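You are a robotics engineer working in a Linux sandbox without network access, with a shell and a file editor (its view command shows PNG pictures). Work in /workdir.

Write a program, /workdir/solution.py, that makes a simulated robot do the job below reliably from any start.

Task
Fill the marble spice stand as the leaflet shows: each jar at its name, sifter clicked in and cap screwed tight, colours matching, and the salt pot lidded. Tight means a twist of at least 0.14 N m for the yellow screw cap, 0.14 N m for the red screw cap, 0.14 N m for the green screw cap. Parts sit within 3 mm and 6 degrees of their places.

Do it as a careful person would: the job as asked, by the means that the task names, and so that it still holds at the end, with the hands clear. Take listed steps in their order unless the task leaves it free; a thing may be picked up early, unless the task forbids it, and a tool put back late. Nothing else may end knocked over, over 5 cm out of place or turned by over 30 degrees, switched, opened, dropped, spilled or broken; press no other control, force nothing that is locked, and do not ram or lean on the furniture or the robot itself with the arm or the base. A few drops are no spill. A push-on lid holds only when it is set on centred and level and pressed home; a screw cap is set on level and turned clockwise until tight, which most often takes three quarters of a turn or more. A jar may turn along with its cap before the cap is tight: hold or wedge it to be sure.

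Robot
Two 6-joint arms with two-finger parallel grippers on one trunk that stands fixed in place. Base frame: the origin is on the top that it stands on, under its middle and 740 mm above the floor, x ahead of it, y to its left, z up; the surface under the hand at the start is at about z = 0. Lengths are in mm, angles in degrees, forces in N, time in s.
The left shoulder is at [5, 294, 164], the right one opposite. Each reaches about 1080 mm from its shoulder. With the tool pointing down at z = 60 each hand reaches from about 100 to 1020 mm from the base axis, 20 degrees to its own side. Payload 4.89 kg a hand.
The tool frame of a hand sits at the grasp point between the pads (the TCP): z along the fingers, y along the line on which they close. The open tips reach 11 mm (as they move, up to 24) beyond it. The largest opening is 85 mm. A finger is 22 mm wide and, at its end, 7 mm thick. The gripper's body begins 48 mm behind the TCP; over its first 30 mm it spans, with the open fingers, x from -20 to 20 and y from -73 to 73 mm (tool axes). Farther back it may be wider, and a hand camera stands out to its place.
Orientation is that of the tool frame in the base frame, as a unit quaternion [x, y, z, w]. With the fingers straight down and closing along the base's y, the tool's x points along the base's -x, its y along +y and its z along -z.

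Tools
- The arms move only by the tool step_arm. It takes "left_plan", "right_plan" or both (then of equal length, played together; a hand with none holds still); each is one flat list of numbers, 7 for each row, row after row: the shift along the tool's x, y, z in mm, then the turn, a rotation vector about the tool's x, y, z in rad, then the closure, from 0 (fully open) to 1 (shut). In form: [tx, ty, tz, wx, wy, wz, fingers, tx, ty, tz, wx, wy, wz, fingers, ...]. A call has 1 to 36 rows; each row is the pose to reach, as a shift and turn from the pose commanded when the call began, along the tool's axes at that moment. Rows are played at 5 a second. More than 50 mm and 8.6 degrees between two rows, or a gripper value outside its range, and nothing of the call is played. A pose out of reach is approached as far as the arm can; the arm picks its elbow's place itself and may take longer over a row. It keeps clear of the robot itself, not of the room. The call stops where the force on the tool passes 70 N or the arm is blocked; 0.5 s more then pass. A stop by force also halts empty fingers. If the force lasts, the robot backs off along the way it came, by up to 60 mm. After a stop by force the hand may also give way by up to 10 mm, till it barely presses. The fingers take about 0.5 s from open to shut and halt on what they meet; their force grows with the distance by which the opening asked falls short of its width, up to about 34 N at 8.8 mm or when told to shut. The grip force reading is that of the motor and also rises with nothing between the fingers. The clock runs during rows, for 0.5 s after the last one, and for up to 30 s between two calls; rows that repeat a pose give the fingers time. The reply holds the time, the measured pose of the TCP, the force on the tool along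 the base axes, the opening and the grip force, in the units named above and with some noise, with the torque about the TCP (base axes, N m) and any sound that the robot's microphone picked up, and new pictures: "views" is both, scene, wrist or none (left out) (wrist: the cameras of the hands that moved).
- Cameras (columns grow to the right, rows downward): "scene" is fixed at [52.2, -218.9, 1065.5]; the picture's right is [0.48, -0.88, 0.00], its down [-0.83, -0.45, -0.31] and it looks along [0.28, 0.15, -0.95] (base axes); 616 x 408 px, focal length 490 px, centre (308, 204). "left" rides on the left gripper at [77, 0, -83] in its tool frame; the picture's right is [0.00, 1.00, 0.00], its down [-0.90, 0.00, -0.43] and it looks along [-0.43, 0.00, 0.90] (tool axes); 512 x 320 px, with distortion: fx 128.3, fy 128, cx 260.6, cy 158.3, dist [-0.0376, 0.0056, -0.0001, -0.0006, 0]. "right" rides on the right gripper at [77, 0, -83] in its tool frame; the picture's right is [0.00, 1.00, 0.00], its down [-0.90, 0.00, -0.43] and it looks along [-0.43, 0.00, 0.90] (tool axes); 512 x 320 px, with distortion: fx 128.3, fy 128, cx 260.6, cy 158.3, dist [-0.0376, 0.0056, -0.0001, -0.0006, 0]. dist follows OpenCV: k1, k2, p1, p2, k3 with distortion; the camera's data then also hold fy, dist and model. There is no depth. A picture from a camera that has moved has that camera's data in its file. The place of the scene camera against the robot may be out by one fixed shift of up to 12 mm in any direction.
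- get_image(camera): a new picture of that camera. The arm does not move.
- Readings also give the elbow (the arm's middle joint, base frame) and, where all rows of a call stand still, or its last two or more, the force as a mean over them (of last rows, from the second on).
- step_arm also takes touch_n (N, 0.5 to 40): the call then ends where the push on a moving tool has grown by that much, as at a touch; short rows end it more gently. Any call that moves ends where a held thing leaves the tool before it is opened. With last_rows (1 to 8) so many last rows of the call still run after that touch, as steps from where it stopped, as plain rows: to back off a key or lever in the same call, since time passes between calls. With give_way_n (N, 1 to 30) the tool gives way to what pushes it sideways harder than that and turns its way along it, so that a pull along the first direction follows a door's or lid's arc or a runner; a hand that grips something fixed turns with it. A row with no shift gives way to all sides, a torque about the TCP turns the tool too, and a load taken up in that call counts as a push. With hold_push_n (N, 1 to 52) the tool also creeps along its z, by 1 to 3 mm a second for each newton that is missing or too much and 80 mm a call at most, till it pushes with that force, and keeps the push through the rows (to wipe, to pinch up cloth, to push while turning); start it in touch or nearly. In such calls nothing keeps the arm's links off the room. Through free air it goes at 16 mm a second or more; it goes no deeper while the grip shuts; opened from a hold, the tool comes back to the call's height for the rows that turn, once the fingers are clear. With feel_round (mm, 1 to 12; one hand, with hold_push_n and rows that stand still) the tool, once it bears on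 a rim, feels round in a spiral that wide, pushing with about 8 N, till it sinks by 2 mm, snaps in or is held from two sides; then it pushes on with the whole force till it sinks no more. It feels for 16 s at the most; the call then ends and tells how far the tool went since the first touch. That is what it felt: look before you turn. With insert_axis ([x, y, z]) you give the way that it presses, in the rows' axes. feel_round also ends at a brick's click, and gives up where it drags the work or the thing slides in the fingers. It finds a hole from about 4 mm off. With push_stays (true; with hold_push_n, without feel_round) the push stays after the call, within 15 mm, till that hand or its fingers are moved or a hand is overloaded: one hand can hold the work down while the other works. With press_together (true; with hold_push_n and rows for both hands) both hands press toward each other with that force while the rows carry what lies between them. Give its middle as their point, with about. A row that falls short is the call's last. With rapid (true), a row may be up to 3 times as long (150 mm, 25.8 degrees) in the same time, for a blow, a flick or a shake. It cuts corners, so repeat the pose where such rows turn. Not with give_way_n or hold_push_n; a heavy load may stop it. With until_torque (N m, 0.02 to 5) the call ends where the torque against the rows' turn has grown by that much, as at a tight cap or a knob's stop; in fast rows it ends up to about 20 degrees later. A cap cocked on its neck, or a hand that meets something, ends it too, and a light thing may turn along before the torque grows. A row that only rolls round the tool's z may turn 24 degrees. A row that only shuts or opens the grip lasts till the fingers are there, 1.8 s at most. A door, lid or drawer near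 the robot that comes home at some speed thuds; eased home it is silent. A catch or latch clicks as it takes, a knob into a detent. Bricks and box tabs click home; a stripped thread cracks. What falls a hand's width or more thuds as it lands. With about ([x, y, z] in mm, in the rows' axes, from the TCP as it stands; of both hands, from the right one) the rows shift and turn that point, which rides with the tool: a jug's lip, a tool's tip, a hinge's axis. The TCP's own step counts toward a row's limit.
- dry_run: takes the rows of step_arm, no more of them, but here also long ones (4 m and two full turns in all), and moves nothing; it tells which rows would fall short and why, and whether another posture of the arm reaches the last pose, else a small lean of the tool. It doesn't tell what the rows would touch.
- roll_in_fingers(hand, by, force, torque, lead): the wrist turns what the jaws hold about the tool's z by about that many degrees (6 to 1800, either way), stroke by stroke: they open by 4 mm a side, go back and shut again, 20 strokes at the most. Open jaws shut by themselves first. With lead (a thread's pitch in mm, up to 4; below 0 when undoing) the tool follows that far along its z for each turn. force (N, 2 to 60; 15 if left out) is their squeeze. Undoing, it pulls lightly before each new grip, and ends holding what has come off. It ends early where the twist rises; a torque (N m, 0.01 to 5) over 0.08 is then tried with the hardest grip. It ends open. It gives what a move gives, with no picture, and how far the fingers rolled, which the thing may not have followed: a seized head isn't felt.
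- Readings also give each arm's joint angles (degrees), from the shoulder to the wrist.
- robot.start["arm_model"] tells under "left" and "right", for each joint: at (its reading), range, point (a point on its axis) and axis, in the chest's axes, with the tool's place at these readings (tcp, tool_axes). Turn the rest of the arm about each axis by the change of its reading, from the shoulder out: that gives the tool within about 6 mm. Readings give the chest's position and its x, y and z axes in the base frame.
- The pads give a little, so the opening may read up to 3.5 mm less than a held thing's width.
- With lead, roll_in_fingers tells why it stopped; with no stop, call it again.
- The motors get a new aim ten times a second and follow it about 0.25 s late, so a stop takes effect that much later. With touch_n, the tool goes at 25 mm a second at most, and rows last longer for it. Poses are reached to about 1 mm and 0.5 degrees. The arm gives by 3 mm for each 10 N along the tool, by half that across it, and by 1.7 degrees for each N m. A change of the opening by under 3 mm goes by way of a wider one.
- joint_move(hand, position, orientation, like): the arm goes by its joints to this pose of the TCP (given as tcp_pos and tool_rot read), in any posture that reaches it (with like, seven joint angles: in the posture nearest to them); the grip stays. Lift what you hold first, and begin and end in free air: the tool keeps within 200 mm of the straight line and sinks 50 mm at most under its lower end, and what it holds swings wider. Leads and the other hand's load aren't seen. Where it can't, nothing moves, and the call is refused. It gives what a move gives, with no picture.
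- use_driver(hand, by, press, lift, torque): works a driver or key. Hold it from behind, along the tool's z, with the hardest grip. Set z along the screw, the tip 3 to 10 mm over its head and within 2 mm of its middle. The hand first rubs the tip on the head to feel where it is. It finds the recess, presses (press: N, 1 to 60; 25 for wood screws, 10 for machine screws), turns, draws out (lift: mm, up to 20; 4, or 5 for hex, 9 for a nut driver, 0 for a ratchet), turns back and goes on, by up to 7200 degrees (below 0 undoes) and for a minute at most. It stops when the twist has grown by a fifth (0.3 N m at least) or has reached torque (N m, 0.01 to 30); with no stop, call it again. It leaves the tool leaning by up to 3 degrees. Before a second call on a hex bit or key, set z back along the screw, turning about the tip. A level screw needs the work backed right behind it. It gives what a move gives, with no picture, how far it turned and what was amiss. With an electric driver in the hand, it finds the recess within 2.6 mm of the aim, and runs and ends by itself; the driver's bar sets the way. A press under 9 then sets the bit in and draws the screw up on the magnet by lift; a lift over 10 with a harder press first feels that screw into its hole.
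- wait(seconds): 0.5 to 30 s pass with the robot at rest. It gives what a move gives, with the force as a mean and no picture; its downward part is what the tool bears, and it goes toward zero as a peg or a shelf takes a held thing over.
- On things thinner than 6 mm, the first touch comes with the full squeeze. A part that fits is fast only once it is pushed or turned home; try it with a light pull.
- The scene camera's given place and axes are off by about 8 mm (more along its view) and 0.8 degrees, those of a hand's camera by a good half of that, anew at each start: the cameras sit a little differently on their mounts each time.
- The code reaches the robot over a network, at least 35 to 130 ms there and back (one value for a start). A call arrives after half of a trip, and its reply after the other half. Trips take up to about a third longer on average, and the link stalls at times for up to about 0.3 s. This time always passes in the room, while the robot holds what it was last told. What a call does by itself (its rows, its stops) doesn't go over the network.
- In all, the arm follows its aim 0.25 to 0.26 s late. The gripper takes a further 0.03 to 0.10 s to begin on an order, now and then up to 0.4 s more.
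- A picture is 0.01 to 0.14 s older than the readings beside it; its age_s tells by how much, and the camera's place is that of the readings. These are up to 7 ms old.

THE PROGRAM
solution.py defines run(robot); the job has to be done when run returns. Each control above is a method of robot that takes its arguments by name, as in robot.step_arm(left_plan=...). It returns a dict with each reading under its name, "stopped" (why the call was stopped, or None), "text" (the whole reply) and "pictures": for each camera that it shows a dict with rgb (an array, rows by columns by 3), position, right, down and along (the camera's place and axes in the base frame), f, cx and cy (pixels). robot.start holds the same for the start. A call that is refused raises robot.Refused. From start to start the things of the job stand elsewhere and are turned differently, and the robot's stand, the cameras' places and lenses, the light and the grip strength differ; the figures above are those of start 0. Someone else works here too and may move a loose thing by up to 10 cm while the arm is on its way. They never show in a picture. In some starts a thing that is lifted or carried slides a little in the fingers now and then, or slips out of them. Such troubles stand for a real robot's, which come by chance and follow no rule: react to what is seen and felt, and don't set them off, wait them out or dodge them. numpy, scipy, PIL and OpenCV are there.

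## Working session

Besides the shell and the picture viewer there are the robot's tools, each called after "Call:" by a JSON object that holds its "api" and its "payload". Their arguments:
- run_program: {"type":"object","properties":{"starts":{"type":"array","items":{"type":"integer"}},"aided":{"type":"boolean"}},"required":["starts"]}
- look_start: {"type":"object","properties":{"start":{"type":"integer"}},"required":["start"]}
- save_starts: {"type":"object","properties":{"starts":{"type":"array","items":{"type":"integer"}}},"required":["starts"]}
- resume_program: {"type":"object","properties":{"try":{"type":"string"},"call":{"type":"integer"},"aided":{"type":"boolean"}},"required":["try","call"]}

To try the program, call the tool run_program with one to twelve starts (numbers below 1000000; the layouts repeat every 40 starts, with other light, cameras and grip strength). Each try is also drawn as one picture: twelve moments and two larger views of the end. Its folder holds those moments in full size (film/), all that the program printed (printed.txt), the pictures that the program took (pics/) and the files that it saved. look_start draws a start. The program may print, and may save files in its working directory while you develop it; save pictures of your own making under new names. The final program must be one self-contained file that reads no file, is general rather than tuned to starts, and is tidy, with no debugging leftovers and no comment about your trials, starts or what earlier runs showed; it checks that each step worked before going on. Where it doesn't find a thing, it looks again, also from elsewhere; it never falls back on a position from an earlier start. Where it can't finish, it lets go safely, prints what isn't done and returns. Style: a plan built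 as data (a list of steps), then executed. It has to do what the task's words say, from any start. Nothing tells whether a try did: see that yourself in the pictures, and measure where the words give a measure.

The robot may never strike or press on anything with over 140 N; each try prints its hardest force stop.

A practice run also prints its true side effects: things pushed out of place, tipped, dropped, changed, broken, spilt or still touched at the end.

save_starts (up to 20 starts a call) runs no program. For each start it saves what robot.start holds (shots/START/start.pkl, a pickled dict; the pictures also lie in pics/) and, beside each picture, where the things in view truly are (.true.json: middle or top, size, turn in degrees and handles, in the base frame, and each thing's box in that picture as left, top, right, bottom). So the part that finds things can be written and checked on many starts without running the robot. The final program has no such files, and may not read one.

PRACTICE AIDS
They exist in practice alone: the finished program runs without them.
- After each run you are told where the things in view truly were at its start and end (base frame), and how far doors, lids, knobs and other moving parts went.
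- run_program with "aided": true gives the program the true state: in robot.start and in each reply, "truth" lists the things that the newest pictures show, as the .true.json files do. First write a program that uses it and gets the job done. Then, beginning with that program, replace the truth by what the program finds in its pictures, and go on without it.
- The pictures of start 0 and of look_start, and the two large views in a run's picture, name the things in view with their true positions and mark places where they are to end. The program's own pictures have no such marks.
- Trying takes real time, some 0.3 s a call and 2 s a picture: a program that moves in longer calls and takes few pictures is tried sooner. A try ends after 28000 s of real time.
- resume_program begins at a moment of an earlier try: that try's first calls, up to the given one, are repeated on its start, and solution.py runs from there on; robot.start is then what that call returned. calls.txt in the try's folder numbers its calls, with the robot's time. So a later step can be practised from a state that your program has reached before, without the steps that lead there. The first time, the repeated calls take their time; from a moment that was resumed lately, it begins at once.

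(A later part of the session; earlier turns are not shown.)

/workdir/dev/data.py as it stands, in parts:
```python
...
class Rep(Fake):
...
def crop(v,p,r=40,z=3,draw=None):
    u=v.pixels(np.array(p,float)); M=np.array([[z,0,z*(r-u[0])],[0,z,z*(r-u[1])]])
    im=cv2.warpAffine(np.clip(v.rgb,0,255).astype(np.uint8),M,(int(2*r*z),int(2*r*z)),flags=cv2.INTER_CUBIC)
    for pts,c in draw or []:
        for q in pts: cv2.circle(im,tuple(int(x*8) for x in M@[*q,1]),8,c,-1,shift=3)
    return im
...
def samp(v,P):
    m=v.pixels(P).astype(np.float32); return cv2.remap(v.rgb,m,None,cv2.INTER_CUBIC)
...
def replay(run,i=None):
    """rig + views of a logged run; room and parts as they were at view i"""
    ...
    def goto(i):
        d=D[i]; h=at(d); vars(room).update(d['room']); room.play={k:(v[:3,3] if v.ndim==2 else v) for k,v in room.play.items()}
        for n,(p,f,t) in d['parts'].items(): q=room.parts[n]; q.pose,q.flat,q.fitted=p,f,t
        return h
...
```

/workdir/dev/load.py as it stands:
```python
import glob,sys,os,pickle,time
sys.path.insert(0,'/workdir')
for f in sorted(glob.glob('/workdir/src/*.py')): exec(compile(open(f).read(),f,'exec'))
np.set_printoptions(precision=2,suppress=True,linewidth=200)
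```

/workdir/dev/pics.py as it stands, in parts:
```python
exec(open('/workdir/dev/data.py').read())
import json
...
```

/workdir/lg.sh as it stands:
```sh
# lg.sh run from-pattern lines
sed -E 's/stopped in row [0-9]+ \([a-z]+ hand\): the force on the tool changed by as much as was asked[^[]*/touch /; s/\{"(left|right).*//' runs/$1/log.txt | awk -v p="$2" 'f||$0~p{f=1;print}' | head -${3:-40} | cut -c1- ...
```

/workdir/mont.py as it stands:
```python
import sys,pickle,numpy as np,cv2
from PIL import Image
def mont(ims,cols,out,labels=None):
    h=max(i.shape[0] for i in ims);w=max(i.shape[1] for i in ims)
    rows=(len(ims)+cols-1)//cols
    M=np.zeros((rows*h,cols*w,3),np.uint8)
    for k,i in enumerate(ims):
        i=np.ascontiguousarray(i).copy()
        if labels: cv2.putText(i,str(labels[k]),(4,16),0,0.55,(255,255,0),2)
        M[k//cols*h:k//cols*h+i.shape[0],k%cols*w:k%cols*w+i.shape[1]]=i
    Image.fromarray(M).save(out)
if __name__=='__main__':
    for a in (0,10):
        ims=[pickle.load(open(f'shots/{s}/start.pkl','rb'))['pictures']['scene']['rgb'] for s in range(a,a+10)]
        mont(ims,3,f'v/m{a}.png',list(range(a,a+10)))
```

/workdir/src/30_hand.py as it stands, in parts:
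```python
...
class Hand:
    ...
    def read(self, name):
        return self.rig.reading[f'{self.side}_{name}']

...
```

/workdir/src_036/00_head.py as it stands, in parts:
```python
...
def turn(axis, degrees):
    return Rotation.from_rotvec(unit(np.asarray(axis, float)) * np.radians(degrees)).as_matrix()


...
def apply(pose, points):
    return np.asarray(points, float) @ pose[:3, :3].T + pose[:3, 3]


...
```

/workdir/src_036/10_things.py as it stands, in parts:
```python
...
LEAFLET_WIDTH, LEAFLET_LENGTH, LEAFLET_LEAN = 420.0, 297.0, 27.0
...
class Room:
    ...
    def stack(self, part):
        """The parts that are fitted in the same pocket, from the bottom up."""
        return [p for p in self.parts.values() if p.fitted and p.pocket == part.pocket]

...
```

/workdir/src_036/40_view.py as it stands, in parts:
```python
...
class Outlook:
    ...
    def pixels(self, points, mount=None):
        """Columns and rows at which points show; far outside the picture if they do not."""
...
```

View /workdir/runs/038_start444/film.png

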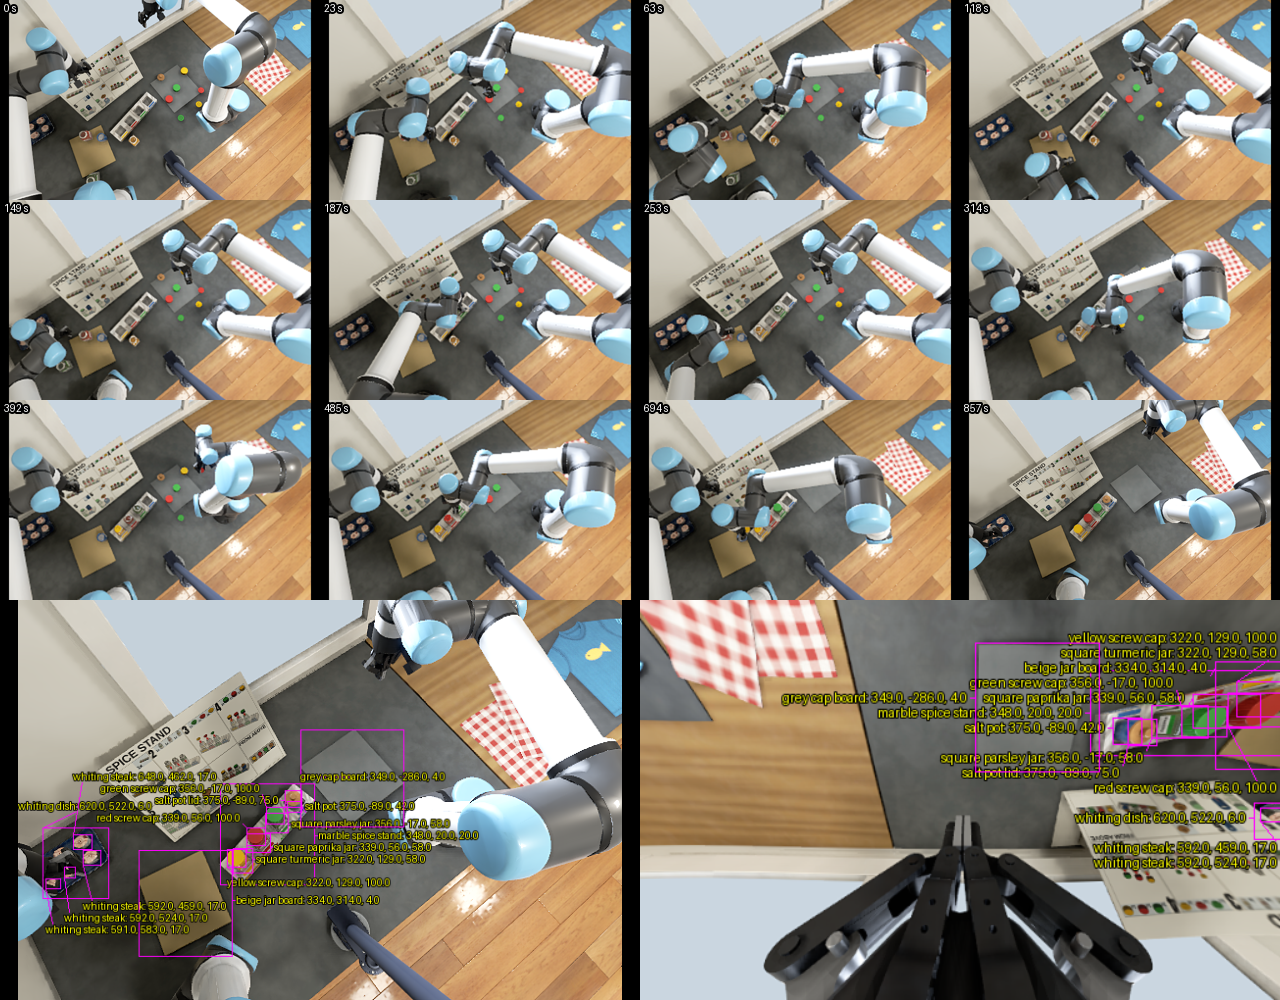

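```bash
cd /workdir/dev && cat > /tmp/a.py <<'E'
exec(open('/workdir/dev/data.py').read())
rig,V=replay('038_start435'); rig.goto(74)
ims=[crop(V[i],(93,-368,5),r=50,z=3) for i in (66,67,68,72,73,74)]
cv2.imwrite('/tmp/m.png',np.vstack([np.hstack(ims[:3]),np.hstack(ims[3:])])[...,::-1])
E
python3 /tmp/a.py
```

```text
(no output)
```

View /tmp/m.png

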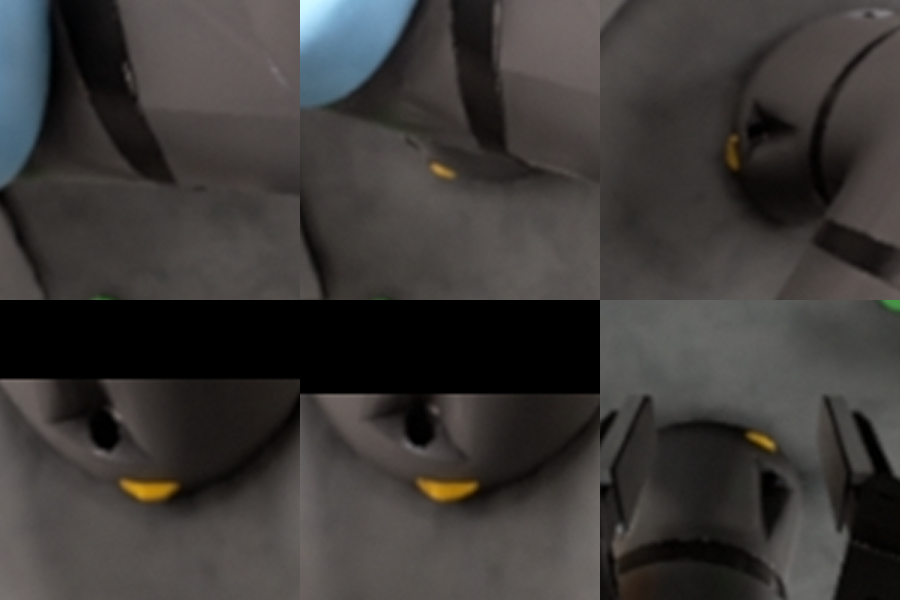

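```bash
cd /workdir; sh lg.sh 038_start443 '=== salt pot' 70 190; sh lg.sh 038_start440 '=== turmeric' 50 170
```

```text
 746.6 #392 attempt =========== salt pot
 752.6 #398   inspect v94 True [475.4 188.4  27.5] flat True err [-0.6  0.4 -0.5] tilt 0.0/0
 752.6 #398   take left grip 44 open 68 lean 0 tooltilt 0 yaw -34
 758.9 #402     track_part v95 salt pot agreed 0.99 moved [-0.  0.  0.] err [-0.6  0.4 -0.5] tilt 0.0/0
 767.0 #408   take v95 done w 43.9
 768.7 #410   check_hold v96 err [-0.9  1.  -0.2] tilt 0.1/0 gripz 53.3
 771.0 #412   track_stand v97 True stand err [-0.7 -0.2] -0.2
 771.0 #412   check_hold v97 err [-1.5  0.1 -0.3] tilt 0.6/1 gripz 53.3
 784.5 #418   > l touch_n=7 | touch [397.2 -14.   67.5] F [-0.1  0.5  0.5] w 43.9 
 785.9 #419   release v97 [397.2 -14.   67.5]
 788.5 #422   track_stand v98 True stand err [-0.6 -0.4] -0.2
 788.5 #422   track_part v98 salt pot agreed 0.46 moved [ 0.2 -1.1  0. ] err [-0.5 -0.4 -0.5] tilt 0.0/0
 788.5 #422 attempt =========== salt pot lid
 794.6 #428   inspect v101 True [ 472.2 -373.4   22. ] flat True err [ 0.2 -0.4 -0. ] tilt 0.0/0
 794.6 #428   take right grip 18 open 42 lean 0 tooltilt 0 yaw -1
 802.3 #432     track_part v102 salt pot lid agreed 0.96 moved [-0.   0.3  0. ] err [ 0.2 -0.1  0. ] tilt 0.0/0
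 808.4 #437   take v102 done w 17.0
 810.1 #439   check_hold v103 err [-0.1  0.   0.2] tilt 0.0/0 gripz 40.8
 817.5 #442   track_stand v104 True stand err [-0.1 -0. ] -0.4
 817.5 #442   check_hold v104 err [-0.2 -0.4  0.2] tilt 0.4/0 gripz 40.8
 817.5 #442   track_part v104 salt pot agreed 0.53 moved [0.3 0.4 0. ] err [ 0.3  0.1 -0.5] tilt 0.0/0
 824.4 #446   > r touch_n=7 | touch [400.6 -13.3 101.7] F [-0.2  0.8 -0.3] w 17.0 
 825.8 #447   release v104 [400.6 -14.2 101.8]
 832.5 #451   > r touch_n=30 | touch [397.3 -13.3 112.8] F [-0.3 -0.8  2. ] w 0.0 
 833.6 #452   press v104 -0.26353203064333286
 834.9 #454   track_stand v105 True stand err [-0.4 -0.2] -0.3
 834.9 #454   track_part v105 salt pot lid agreed 0.97 moved [ 2.  -0.7  0. ] err [-0.3 -0.4  0. ] tilt 0.0/0
 842.2 #456 attempt =========== salt pot lid
 850.7 #462   inspect v108 True [399.7 -14.3  74.6] flat False err [-0.3 -0.3 -0.4] tilt 2.9/0
 850.7 #462   take right grip 18 open 42 lean 0 tooltilt 3 yaw 55
 858.5 #466     track_part v109 salt pot lid agreed 0.88 moved [ 1.5  1.6 -3.1] err [ 1.2  1.3 -3.5] tilt 2.9/0
 863.5 #470   take v109 done w 17.4
 864.9 #471   set_down 
 864.9 #472     check_hold v110 err [-0.5 -0.1 -1. ] tilt 2.9/0 gripz 41.2
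 874.1 #475     > r touch_n=3 | touch [ 397.4 -160.9   41.2] F [-0.5  0.8 -0.6] w 17.4 
 875.5 #476     release v110 [ 397.4 -160.9   41.1]
 882.5 #483   inspect v113 True [ 398.  -160.6   14. ] flat True err [ 0.  -0.6 -0. ] tilt 0.0/0
 882.5 #483   take right grip 18 open 42 lean 0 tooltilt 0 yaw 120
 893.5 #487     track_part v114 salt pot lid agreed 0.96 moved [ 0.4  0.2 -0. ] err [ 0.4 -0.4 -0. ] tilt 0.0/0
 898.7 #491   take v114 done w 17.2
 900.5 #493   check_hold v115 err [ 0.3 -0.   0.3] tilt 0.1/0 gripz 40.5
 903.4 #495   track_stand v116 True stand err [-0.2 -0.4] -0.4
 903.4 #495   check_hold v116 err [0.4 0.3 0.1] tilt 0.4/1 gripz 40.5
 903.4 #495   track_part v116 salt pot agreed 0.51 moved [0.6 0.7 0. ] err [-0.2  0.4 -0.5] tilt 0.0/0
 913.4 #502   > r touch_n=7 | touch [398.9 -13.9 101.4] F [1.  0.4 0.1] w 17.2 
 914.7 #503   release v116 [399.1 -13.1 101.7]
 921.4 #507   > r touch_n=30 | touch [398.1 -12.7 113. ] F [1.4 0.4 3.2] w 0.1 
 922.6 #508   press v116 -0.06353203064333002
 923.9 #510   track_stand v117 True stand err [-0.4 -0.4] -0.3
 923.9 #510   track_part v117 salt pot lid agreed 0.94 moved [ 0.1 -0.6  0. ] err [ 0.1 -1.1  0. ] tilt 0.0/0
 927.7 #511 END cpu 105 views 118
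  83.8 #46  attempt =========== turmeric jar
 123.7 #52    inspect v22 True [223.3 187.5  52. ] flat True err [ 0.3 -0.5 -0. ] tilt 0.0/0 dyaw -0.2
 123.7 #52    take left grip 44 open 68 lean 0 tooltilt 0 yaw -49
 129.1 #56      track_part v23 turmeric jar agreed 0.91 moved [ 0.1 -0.1 -0. ] err [ 0.4 -0.6 -0. ] tilt 0.0/0 dyaw -0.5
 137.2 #61    take v23 done w 44.0
 139.5 #62    > l  | stopped in row 8 (left hand): the held thing left the tool; the commanded pose is now the measured one [222.2 187.3 185.3] F [ 0.1  0.9 -0.1] w 0.0 
 139.5 #62    TROUBLE in set_on : the turmeric jar has left the fingers l [222.2 187.3 185.3] F [ 0.1  0.9 -0.1] w 0.0 r [ 300.5 -300.2  260.1] F [ 0.  -0.3 -0.3] w 85.0
 145.1 #64  attempt =========== turmeric jar
 155.3 #70    inspect v26 True [208.8 185.3  50.7] flat False err [-0.2  0.3  0.7] tilt 15.5/15
 155.3 #70    take left grip 44 open 68 lean 15 tooltilt 9 yaw -144
 167.1 #74      track_part v27 turmeric jar agreed 0.91 moved [0.5 0.3 0.7] err [0.2 0.6 1.3] tilt 15.5/15
 175.3 #79    take v27 done w 44.0
 177.5 #80    set_down 
 177.5 #81      check_hold v28 err [ 0.3 -0.1  0.7] tilt 15.5/16 gripz 63.4
 180.6 #82      > l  | stopped in row 10 (left hand): the held thing left the tool; the commanded pose is now the measured one heard: thud [259.9 202.8 185.7] F [0.2 0.7 
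 180.6 #82      TROUBLE in set_down : the turmeric jar has left the fingers l [259.9 202.8 185.7] F [0.2 0.7 0.4] w 0.3 r [ 440.2 -420.4  299.4] F [ 0.7 -0.4 -0.2] w 85.0
 184.7 #83  attempt =========== turmeric jar
 191.2 #89    inspect v31 True [270.9 200.4  52. ] flat True err [-0.1  0.4 -0. ] tilt 0.0/0 dyaw 0.4
 191.2 #89    take left grip 44 open 68 lean 0 tooltilt 0 yaw 65
 202.0 #93      track_part v32 turmeric jar agreed 0.96 moved [-0.3  0.2  0. ] err [-0.3  0.5  0. ] tilt 0.0/0 dyaw 0.4
 209.8 #98    take v32 done w 43.9
 212.0 #100   check_hold v33 err [-0.2  0.4 -0.1] tilt 0.2/0 dyaw 0.4 gripz 62.8
 217.4 #102   track_stand v34 True stand err [-0.5 -0.2] 0.3
 217.4 #102   check_hold v34 err [-0.3 -0.2 -0.2] tilt 0.5/0 dyaw 0.4 gripz 62.8
 228.9 #108   > l touch_n=7 | touch [335.3  48.3  77. ] F [ 0.5 -1.2  2.4] w 43.9 
 230.3 #109   release v34 [335.3  48.3  77. ]
 233.1 #112   track_stand v35 True stand err [-0.2 -0.9] 0.2
 233.1 #112   track_part v35 turmeric jar agreed 0.93 moved [0.  0.5 0. ] err [ 0.3 -0.9  0. ] tilt 0.0/0 dyaw 0.2
 233.1 #112 attempt =========== parsley jar
 240.9 #118   inspect v38 True [350.9 338.5  44. ] flat True err [-0.1  0.5 -0. ] tilt 0.0/0 dyaw 0.3
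 240.9 #118   take left grip 44 open 68 lean 0 tooltilt 0 yaw -24
 248.1 #122     track_part v39 parsley jar agreed 0.97 moved [ 0.4 -0.1 -0. ] err [ 0.2  0.4 -0. ] tilt 0.0/0 dyaw 0.1
 256.9 #128   take v39 done w 43.9
 259.1 #130   check_hold v40 err [ 0.6 -0.4  0. ] tilt 0.1/0 dyaw 0.1 gripz 63.4
 263.3 #132   track_stand v41 True stand err [-0.5 -0.2] 0.3
 263.3 #132   check_hold v41 err [0.4 0.1 2.5] tilt 0.5/1 dyaw 0.5 gripz 63.4
 272.7 #136   > l touch_n=7 | touch [ 336.  -102.    79.9] F [0.7 0.3 0.4] w 43.9 
 274.1 #137   release v41 [ 335.9 -101.9   79.9]
 276.8 #140   track_stand v42 True stand err [-0.2 -0.4] 0.3
 276.8 #140   track_part v42 parsley jar agreed 0.95 moved [-0.1  0.4  0. ] err [-0.1 -0.5  0. ] tilt 0.0/0 dyaw -0.7
 276.8 #140 attempt =========== paprika jar
 285.0 #146   inspect v45 True [406.8 250.4  52. ] flat True err [-0.2  0.4 -0. ] tilt 0.0/0 dyaw -0.5
 285.0 #146   take left grip 44 open 68 lean 0 tooltilt 0 yaw -6
 291.4 #150     track_part v46 paprika jar agreed 0.98 moved [0.  0.2 0. ] err [-0.2  0.6  0. ] tilt 0.0/0 dyaw -0.3
 299.2 #155   take v46 done w 43.8
 301.4 #157   check_hold v47 err [ 0.8 -0.1  0.1] tilt 0.1/0 dyaw -0.3 gripz 62.8
 305.4 #159   track_stand v48 True stand err [-0.2 -0.4] 0.3
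 305.4 #159   check_hold v48 err [ 0.3 -0.3  0.2] tilt 0.5/0 dyaw 0.2 gripz 62.8
 314.9 #163   > l touch_n=7 | touch [334.9 -26.4  76.7] F [0.6 0.  0.7] w 43.8 
 316.5 #164   release v48 [334.9 -26.4  76.6]
```

```bash
cd /workdir; cat src/10_things.py | head -90
```

```text
# ------------------------------------------------------------------------ the things of the job

# A thing's frame has its origin in the middle of its foot and z along its axis.  A piece is an
# upright cylinder or square prism.  A grip has a width, a height on the axis, a depth from the
# finger tips, a shift toward the pads' lower corner when they lean, and the step by which it can
# be turned; the first is the one to fit the thing with.  The seat is the height of the foot above
# the counter once the thing is fitted.  On its way there the thing meets its guide lead_in above
# the seat, and it comes to rest at most resting above it.
Piece = namedtuple('Piece', 'square radius bottom top')
Grip = namedtuple('Grip', 'width height depth aside step')
Kind = namedtuple('Kind', 'name pieces grips seat lead_in resting')
Solid = namedtuple('Solid', 'pose half round')

JAR = Kind('jar', [Piece(True, 22, 0, 72), Piece(False, 18, 72, 88)],
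           [Grip(44, 55, 14, 0, 90), Grip(36, 82, 6, 4, 15), Grip(44, 30, 14, 0, 90)], 14, 26, 8)
POT = Kind('pot', [Piece(False, 22, 0, 55)], [Grip(44, 43, 12, 0, 15)], 14, 26, 8)
CAP = Kind('cap', [Piece(False, 22, 0, 20)], [Grip(44, 12, 8, 4, 15)], 90, 15, 7)
SIFTER = Kind('sifter', [Piece(False, 14, 0, 7), Piece(False, 18, 7, 10)],
              [Grip(36, 8.5, 3.7, 4, 15)], 95, 7, 4.5)
LID = Kind('lid', [Piece(False, 16.5, 0, 8), Piece(False, 23, 8, 14), Piece(False, 9, 14, 28)],
           [Grip(18, 23.5, 7, 4, 15)], 61, 8, 4)
UPSIDE_DOWN_GRIPS = {'cap': Grip(44, 8, 8, -4, 15), 'sifter': Grip(28, 1.5, 2.1, -7, 15),
                     'lid': Grip(46, 11, 6, -4, 15)}

SPICE_PAINTS = {'yellow': 'ochre', 'red': 'red', 'green': 'olive'}
NECK_BORE, POT_BORE, CAP_BORE = 15.5, 18.5, 18.5
LABEL_HEIGHT, LABEL_HALF = 45.8, (16.3, 9.3)

STAND_HALF = np.array([155.0, 40.0, 20.0])
STAND_TOP = 40.0
POCKETS = {'yellow': -112.5, 'red': -37.5, 'green': 37.5, 'blue': 112.5}
STRIP_Y, STRIP_HALF = -33.0, (21.9, 3.8)
BOARD_TOP = 8.0
BOARD_HALVES = {'left': np.array([110.0, 95.0, 0.0]), 'right': np.array([120.0, 110.0, 0.0])}
DISH_HALF = np.array([65.0, 102.0, 16.0])
LEAFLET_WIDTH, LEAFLET_LENGTH, LEAFLET_LEAN = 420.0, 297.0, 27.0


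def box(low, high, frame=np.eye(4)):
    low, high = np.array(low, float), np.array(high, float)
    return Solid(frame @ make_pose((low + high) / 2), (high - low) / 2, False)


def rod(a, b, radius):
    a, b = np.array(a, float), np.array(b, float)
    along = unit(b - a)
    across = unit(np.cross(Y, along))
    axes = np.c_[across, np.cross(along, across), along]
    half = np.array([radius, radius, np.linalg.norm(b - a) / 2])
    return Solid(make_pose((a + b) / 2, axes), half, True)


class Solids:
    """Boxes and cylinders that stand in the way of the robot or of its view."""

    def __init__(self, solids):
        self.middles = np.array([s.pose[:3, 3] for s in solids])
        self.axes = np.array([s.pose[:3, :3] for s in solids])
        self.halves = np.array([s.half for s in solids])
        self.round = np.array([s.round for s in solids])

    def gaps(self, balls):
        """How far each of the balls (rows of x, y, z, radius) stays from the nearest solid."""
        local = (balls[None, :, :3] - self.middles[:, None]) @ self.axes
        out = np.abs(local) - self.halves[:, None]
        radial = np.hypot(local[self.round, :, 0], local[self.round, :, 1])
        out[self.round, :, 0] = radial - self.halves[self.round, :1]
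        out[self.round, :, 1] = -1e3
        distance = np.linalg.norm(np.maximum(out, 0), axis=2) + np.minimum(out.max(axis=2), 0)
        return distance.min(axis=0) - balls[:, 3]

    def hide(self, eye, points):
        """Whether the line of sight from eye to each of the points runs through a solid."""
        start = (eye - self.middles[:, None]) @ self.axes
        step = (points - eye) @ self.axes + 1e-9
        ends = (np.array([-1, 1])[:, None, None, None] * self.halves[:, None] - start) / step
        enter, leave = ends.min(axis=0).max(axis=2), ends.max(axis=0).min(axis=2)
        nearest = -(start * step)[..., :2].sum(axis=2) / (step[..., :2] ** 2).sum(axis=2)
        nearest = np.minimum(np.maximum(nearest, np.maximum(enter, 0)), np.minimum(leave, 1))
        radial = np.linalg.norm((start + nearest[..., None] * step)[..., :2], axis=2)
        inside = ~self.round[:, None] | (radial < self.halves[:, :1])
        return ((np.maximum(enter, 0) < np.minimum(leave, 1)) & inside).any(axis=0)


class Part:
    """A loose part; pose is None as long as it is not found, and tried lists earlier grasps."""

    def __init__(self, name, kind, colour):
        self.name, self.kind, self.colour = name, kind, colour
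        self.paint = SPICE_PAINTS[colour] if kind is JAR else colour
```

```bash
cd /workdir && grep -n "LABEL_" src/*.py; grep -n -A28 "^def part_sketch" src/50_search.py; ls; ls runs | head -20; ls runs/001_start0 runs/002_start0 runs/003_start0 2>/dev/null | head -50
```

```text
src/10_things.py:27:LABEL_HEIGHT, LABEL_HALF = 45.8, (16.3, 9.3)
src/55_edges.py:73:        middle = out * body.radius + Z * LABEL_HEIGHT
src/55_edges.py:75:            edges.append(rectangle_edges(middle, np.cross(Z, out) * LABEL_HALF[0],
src/55_edges.py:76:                                         Z * LABEL_HALF[1], (12, 4), 'white'))
33:def part_sketch(part):
34-    """The paint on a part's faces; all but the jars are of one colour, less the pot's gloss."""
35-    if part.kind is JAR:
36-        return jar_sketch(part)
37-    piece = part.widest
38-    rim = ring(12) * (piece.radius - 2.5)
39-    ends = rim if part.kind is POT else np.vstack([rim, ring(6) * piece.radius * 0.65])
40-    faces = [(ends + Z * piece.top, Z), (ends + Z * piece.bottom, -Z)]
41-    faces += [(ring(10) * p.radius + Z * z, ring(10))
42-              for p in part.kind.pieces for z in np.arange(p.bottom + 5, p.top - 3, 11)]
43-    gain = 1.3 if part.kind is POT else 1.0
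44-    return Sketch([patch(faces, **{part.paint: gain})], part.corners(), {part.paint: -1})
45-
46-
47-def stand_sketch():
48-    """A white block with darker pockets and a coloured name strip beside each."""
49-    frame = [(grid(np.linspace(-145, 145, 9), [32], STAND_TOP), Z),
50-             (grid(np.linspace(-148, 148, 5), (-30, -10, 12), STAND_TOP), Z)]
51-    strips = [patch([(grid((x - 14, x, x + 14), [STRIP_Y], STAND_TOP), Z)], **{colour: 0.1})
52-              for colour, x in POCKETS.items()]
53-    pockets = patch([(grid(list(POCKETS.values()), (-8, 8), STAND_TOP), Z)], white=-0.2)
54-    corners = np.array(list(itertools.product((-160, 160), (-45, 45), (0, STAND_TOP))), float)
55-    return Sketch([patch(frame, white=0.8), pockets] + strips, corners, {'white': -0.5})
56-
57-
58-def leaflet_sketch():
59-    """The white lower margins of the leaning leaflet, against the darker counter."""
60-    lean, half = turn(Y, LEAFLET_LEAN), LEAFLET_WIDTH / 2
61-    across = np.linspace(-1, 1, 11) * (half - 12)
dev
lg.sh
mk.sh
mont.py
pics
runs
shots
solution.py
src
src_016
src_017b
src_019
src_032
src_033
src_034
src_035
src_036
start0
truth.py
v
002_start1
004_start0
005_start0
006_start0
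007_start0
008_start0
009_start0
010_start27
011_start19
011_start2
011_start38
011_start6
012_start2
013_start14
013_start21
013_start26
013_start35
013_start37
013_start39
013_start43
```

```bash
cd /workdir && sed -n 60,82p src/55_edges.py; ls v | head -60; ls pics | head; ls runs/002_start1/pics runs/004_start0/pics | head -40
```

```text
        side = turn(Z, heading(eye) + angle) @ X
        edges.append(edges_of(side * piece.radius + Z * heights, side, Z, cue))
    return joined(edges)


def jar_edges(eye):
    """The white neck and the white fields of the labels."""
    body, neck = JAR.pieces
    edges = [drum_edges(eye, neck, 'white')]
    if eye[2] > neck.top + 20:
        out = ring(24)
        edges.append(edges_of(out * NECK_BORE + Z * neck.top, -out, np.cross(Z, out), 'white'))
    for out in ring(4):
        middle = out * body.radius + Z * LABEL_HEIGHT
        if unit(eye - middle) @ out > 0.2:
            edges.append(rectangle_edges(middle, np.cross(Z, out) * LABEL_HALF[0],
                                         Z * LABEL_HALF[1], (12, 4), 'white'))
    edges = joined(edges)
    core = Solids([box((-20, -20, 0), (20, 20, body.top - 5)), rod(Z * 70, Z * 85, NECK_BORE - 1)])
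    return Edges(*(field[~core.hide(eye, edges.points)] for field in edges))


def pot_edges(eye):
a.png
b.png
b1.png
b4.png
c.png
m.png
m0.png
m10.png
m20.png
m30.png
map.png
mast.png
mos.png
wall.png
runs/002_start1/pics:
000_scene.pngls: cannot access 'runs/004_start0/pics': No such file or directory
```

View /workdir/start0/pics/000_scene.png

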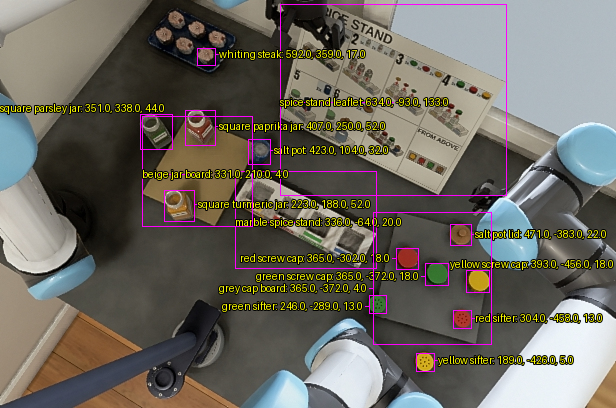

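```bash
cd /workdir/dev && cat > /tmp/a.py <<'E'
exec(open('/workdir/dev/data.py').read())
best=[]
for run in ('038_start444','038_start440','038_start437','038_start439'):
    rig,V=replay(run); rig.goto(len(V)-1); room=rig.room
    L=room.leaflet; lean=turn(Y,LEAFLET_LEAN)
    ys=np.linspace(215,-215,1100); zs=np.linspace(305,-5,790)
    P=np.stack(np.broadcast_arrays(0,ys[None,:],zs[:,None]),-1).astype(float)@lean.T
    P=apply(L,P.reshape(-1,3)).reshape(P.shape)
    for i,v in enumerate(V):
        c=P[[0,0,-1,-1],[0,-1,-1,0]]; u=v.pixels(c)
        if np.all((u>-10)&(u<[522,330])):
            best.append((abs(cv2.contourArea(u.astype(np.float32))),run,i,samp(v,P) if len(best)<400 else None))
best.sort(key=lambda b:-b[0]); print([b[:3] for b in best[:4]])
cv2.imwrite('/tmp/m.png',np.clip(best[0][3],0,255).astype(np.uint8)[...,::-1])
E
python3 /tmp/a.py
```

```text
[(35052.90745018952, '038_start439', 1), (30982.88015561446, '038_start444', 1), (29153.930791056482, '038_start440', 5), (28144.847648492083, '038_start437', 1)]
```

View /tmp/m.png

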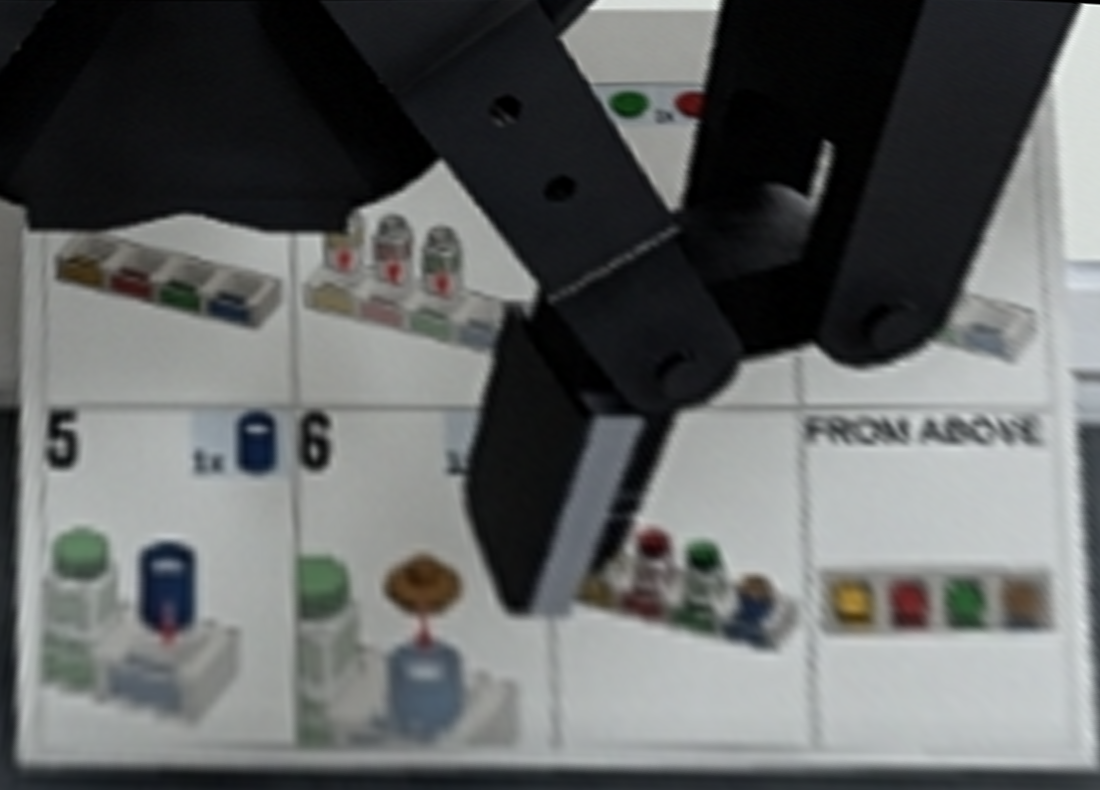

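```bash
cd /workdir && python3 dev/unused.py; awk 'length>100' src/*.py; grep -n "^ *#\|  # " src/*.py | cut -c1-140; grep -n "open(\|truth\|pickle\|imwrite\|print(" src/*.py; cat src/00_head.py | head -30; cp -r src src_038
```

```text
arg stand_edges eye
arg underside_edges eye
def run
undefined set()
no doc ['__init__', '__init__', '__init__', '__init__']
src/00_head.py:16:# ---------------------------------------------------------------------------------- geometry
src/10_things.py:1:# ------------------------------------------------------------------------ the things of the job
src/10_things.py:3:# A thing's frame has its origin in the middle of its foot and z along its axis.  A piece is an
src/10_things.py:4:# upright cylinder or square prism.  A grip has a width, a height on the axis, a depth from the
src/10_things.py:5:# finger tips, a shift toward the pads' lower corner when they lean, and the step by which it can
src/10_things.py:6:# be turned; the first is the one to fit the thing with.  The seat is the height of the foot above
src/10_things.py:7:# the counter once the thing is fitted.  On its way there the thing meets its guide lead_in above
src/10_things.py:8:# the seat, and it comes to rest at most resting above it.
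src/20_arm.py:1:# -------------------------------------------------------------------------------- the arm model
src/20_arm.py:12:# The robot keeps these balls, which stand for the open hand, a margin away from its own body.
src/30_hand.py:1:# ------------------------------------------------------------------------------ moving the hands
src/30_hand.py:4:CRUISE = 122.0          # fingers and loads travel at this height, above all loose things
src/40_view.py:1:# ---------------------------------------------------------------------------------------- views
src/40_view.py:6:# For each paint: the hues at which it sets in, is full, begins to fade and is gone, and the
src/40_view.py:7:# saturations at which it sets in and is full.
src/40_view.py:138:        balanced = np.minimum(self.rgb / grey, 255 / grey.max())    # overexposed channels end alike
src/40_view.py:141:        hue += 12 * (saturation - 0.5)      # in the shade, yellow turns deeper and more orange
src/50_search.py:1:# ----------------------------------------------------------------------- rough poses from colours
src/50_search.py:3:# A patch is a set of surface points with their normals and the gain for each paint seen on them.
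src/50_search.py:4:# A sketch is a list of patches, and the corners of a body with the gains for paints just around it.
src/50_search.py:7:# A clue is a spot or ring of paint at one of some heights; anchor is its place on the part's axis
src/50_search.py:8:# and tilts holds pairs of a tilt that goes with it and the step by which to try headings.
src/55_edges.py:1:# ------------------------------------------------------------------------- exact poses from edges
src/55_edges.py:3:# An edge is a set of points with the direction that leads out of the shape; the cue weighs red,
src/55_edges.py:4:# green and blue so that their sum drops on the way out.  A shape is a function that gives a
src/55_edges.py:5:# thing's edges for an eye at a given place in the thing's frame.
src/60_find.py:1:# --------------------------------------------------------------------------------- finding things
src/60_find.py:4:# A vantage puts the camera at a bearing and radius from the thing to be seen, with the hand at a
src/60_find.py:5:# height and yaw.  Bearing and yaw count from the direction in which the arm reaches out.
src/60_find.py:11:# Place, yaw and pitch of the left tool for a survey of the counter; the right one mirrors them.
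src/60_find.py:12:# Toward the sides an arm's shoulder sweeps low over the counter, so the middle is seen first.
src/70_grasp.py:1:# --------------------------------------------------------------------- picking up and setting down
src/70_grasp.py:3:# A grasp is a hand, a grip, the opening to come with, the tool's pose and the part's pose in it.
src/70_grasp.py:6:OWN_GROUND = 265.0      # this near to its base an arm is in the way of the other one
src/70_grasp.py:8:NEAREST_TIPS = {64: 82.0, 58: 89.0, 50: 96.0}   # how near to a base the tips get at each lean
src/80_skills.py:1:# ------------------------------------------------------------------------------- fitting the parts
src/80_skills.py:3:TIGHT = 0.25            # N m
src/90_plan.py:1:# ------------------------------------------------------------------------------------- the plan
src/90_plan.py:3:# A step is a panel of the leaflet; the parts of one panel may be fitted in any order.
src/80_skills.py:203:            print(trouble)
src/90_plan.py:23:        print(f'{part.name}: {trouble}')
src/90_plan.py:51:        print(trouble)
src/90_plan.py:54:    print(f'Not done: {", ".join(undone)}' if undone else 'The spice stand is filled.')
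"""Fill the marble spice stand: jars, sifters, screw caps, salt pot and lid.

Lengths are in mm and angles in degrees.  A pose is a 4 x 4 matrix.  The file holds, in this
order: geometry, the things of the job, the arms, the cameras, the skills and the plan.
"""
import copy
import itertools
from collections import namedtuple
from functools import cached_property, partial

import cv2
import numpy as np
from scipy.ndimage import gaussian_filter1d
from scipy.spatial.transform import Rotation

# ---------------------------------------------------------------------------------- geometry

X, Y, Z = np.eye(3)


class Trouble(Exception):
    """A step did not work out as expected."""


def unit(v):
    return v / np.maximum(np.linalg.norm(v, axis=-1, keepdims=True), 1e-9)


def turn(axis, degrees):
    return Rotation.from_rotvec(unit(np.asarray(axis, float)) * np.radians(degrees)).as_matrix()
```

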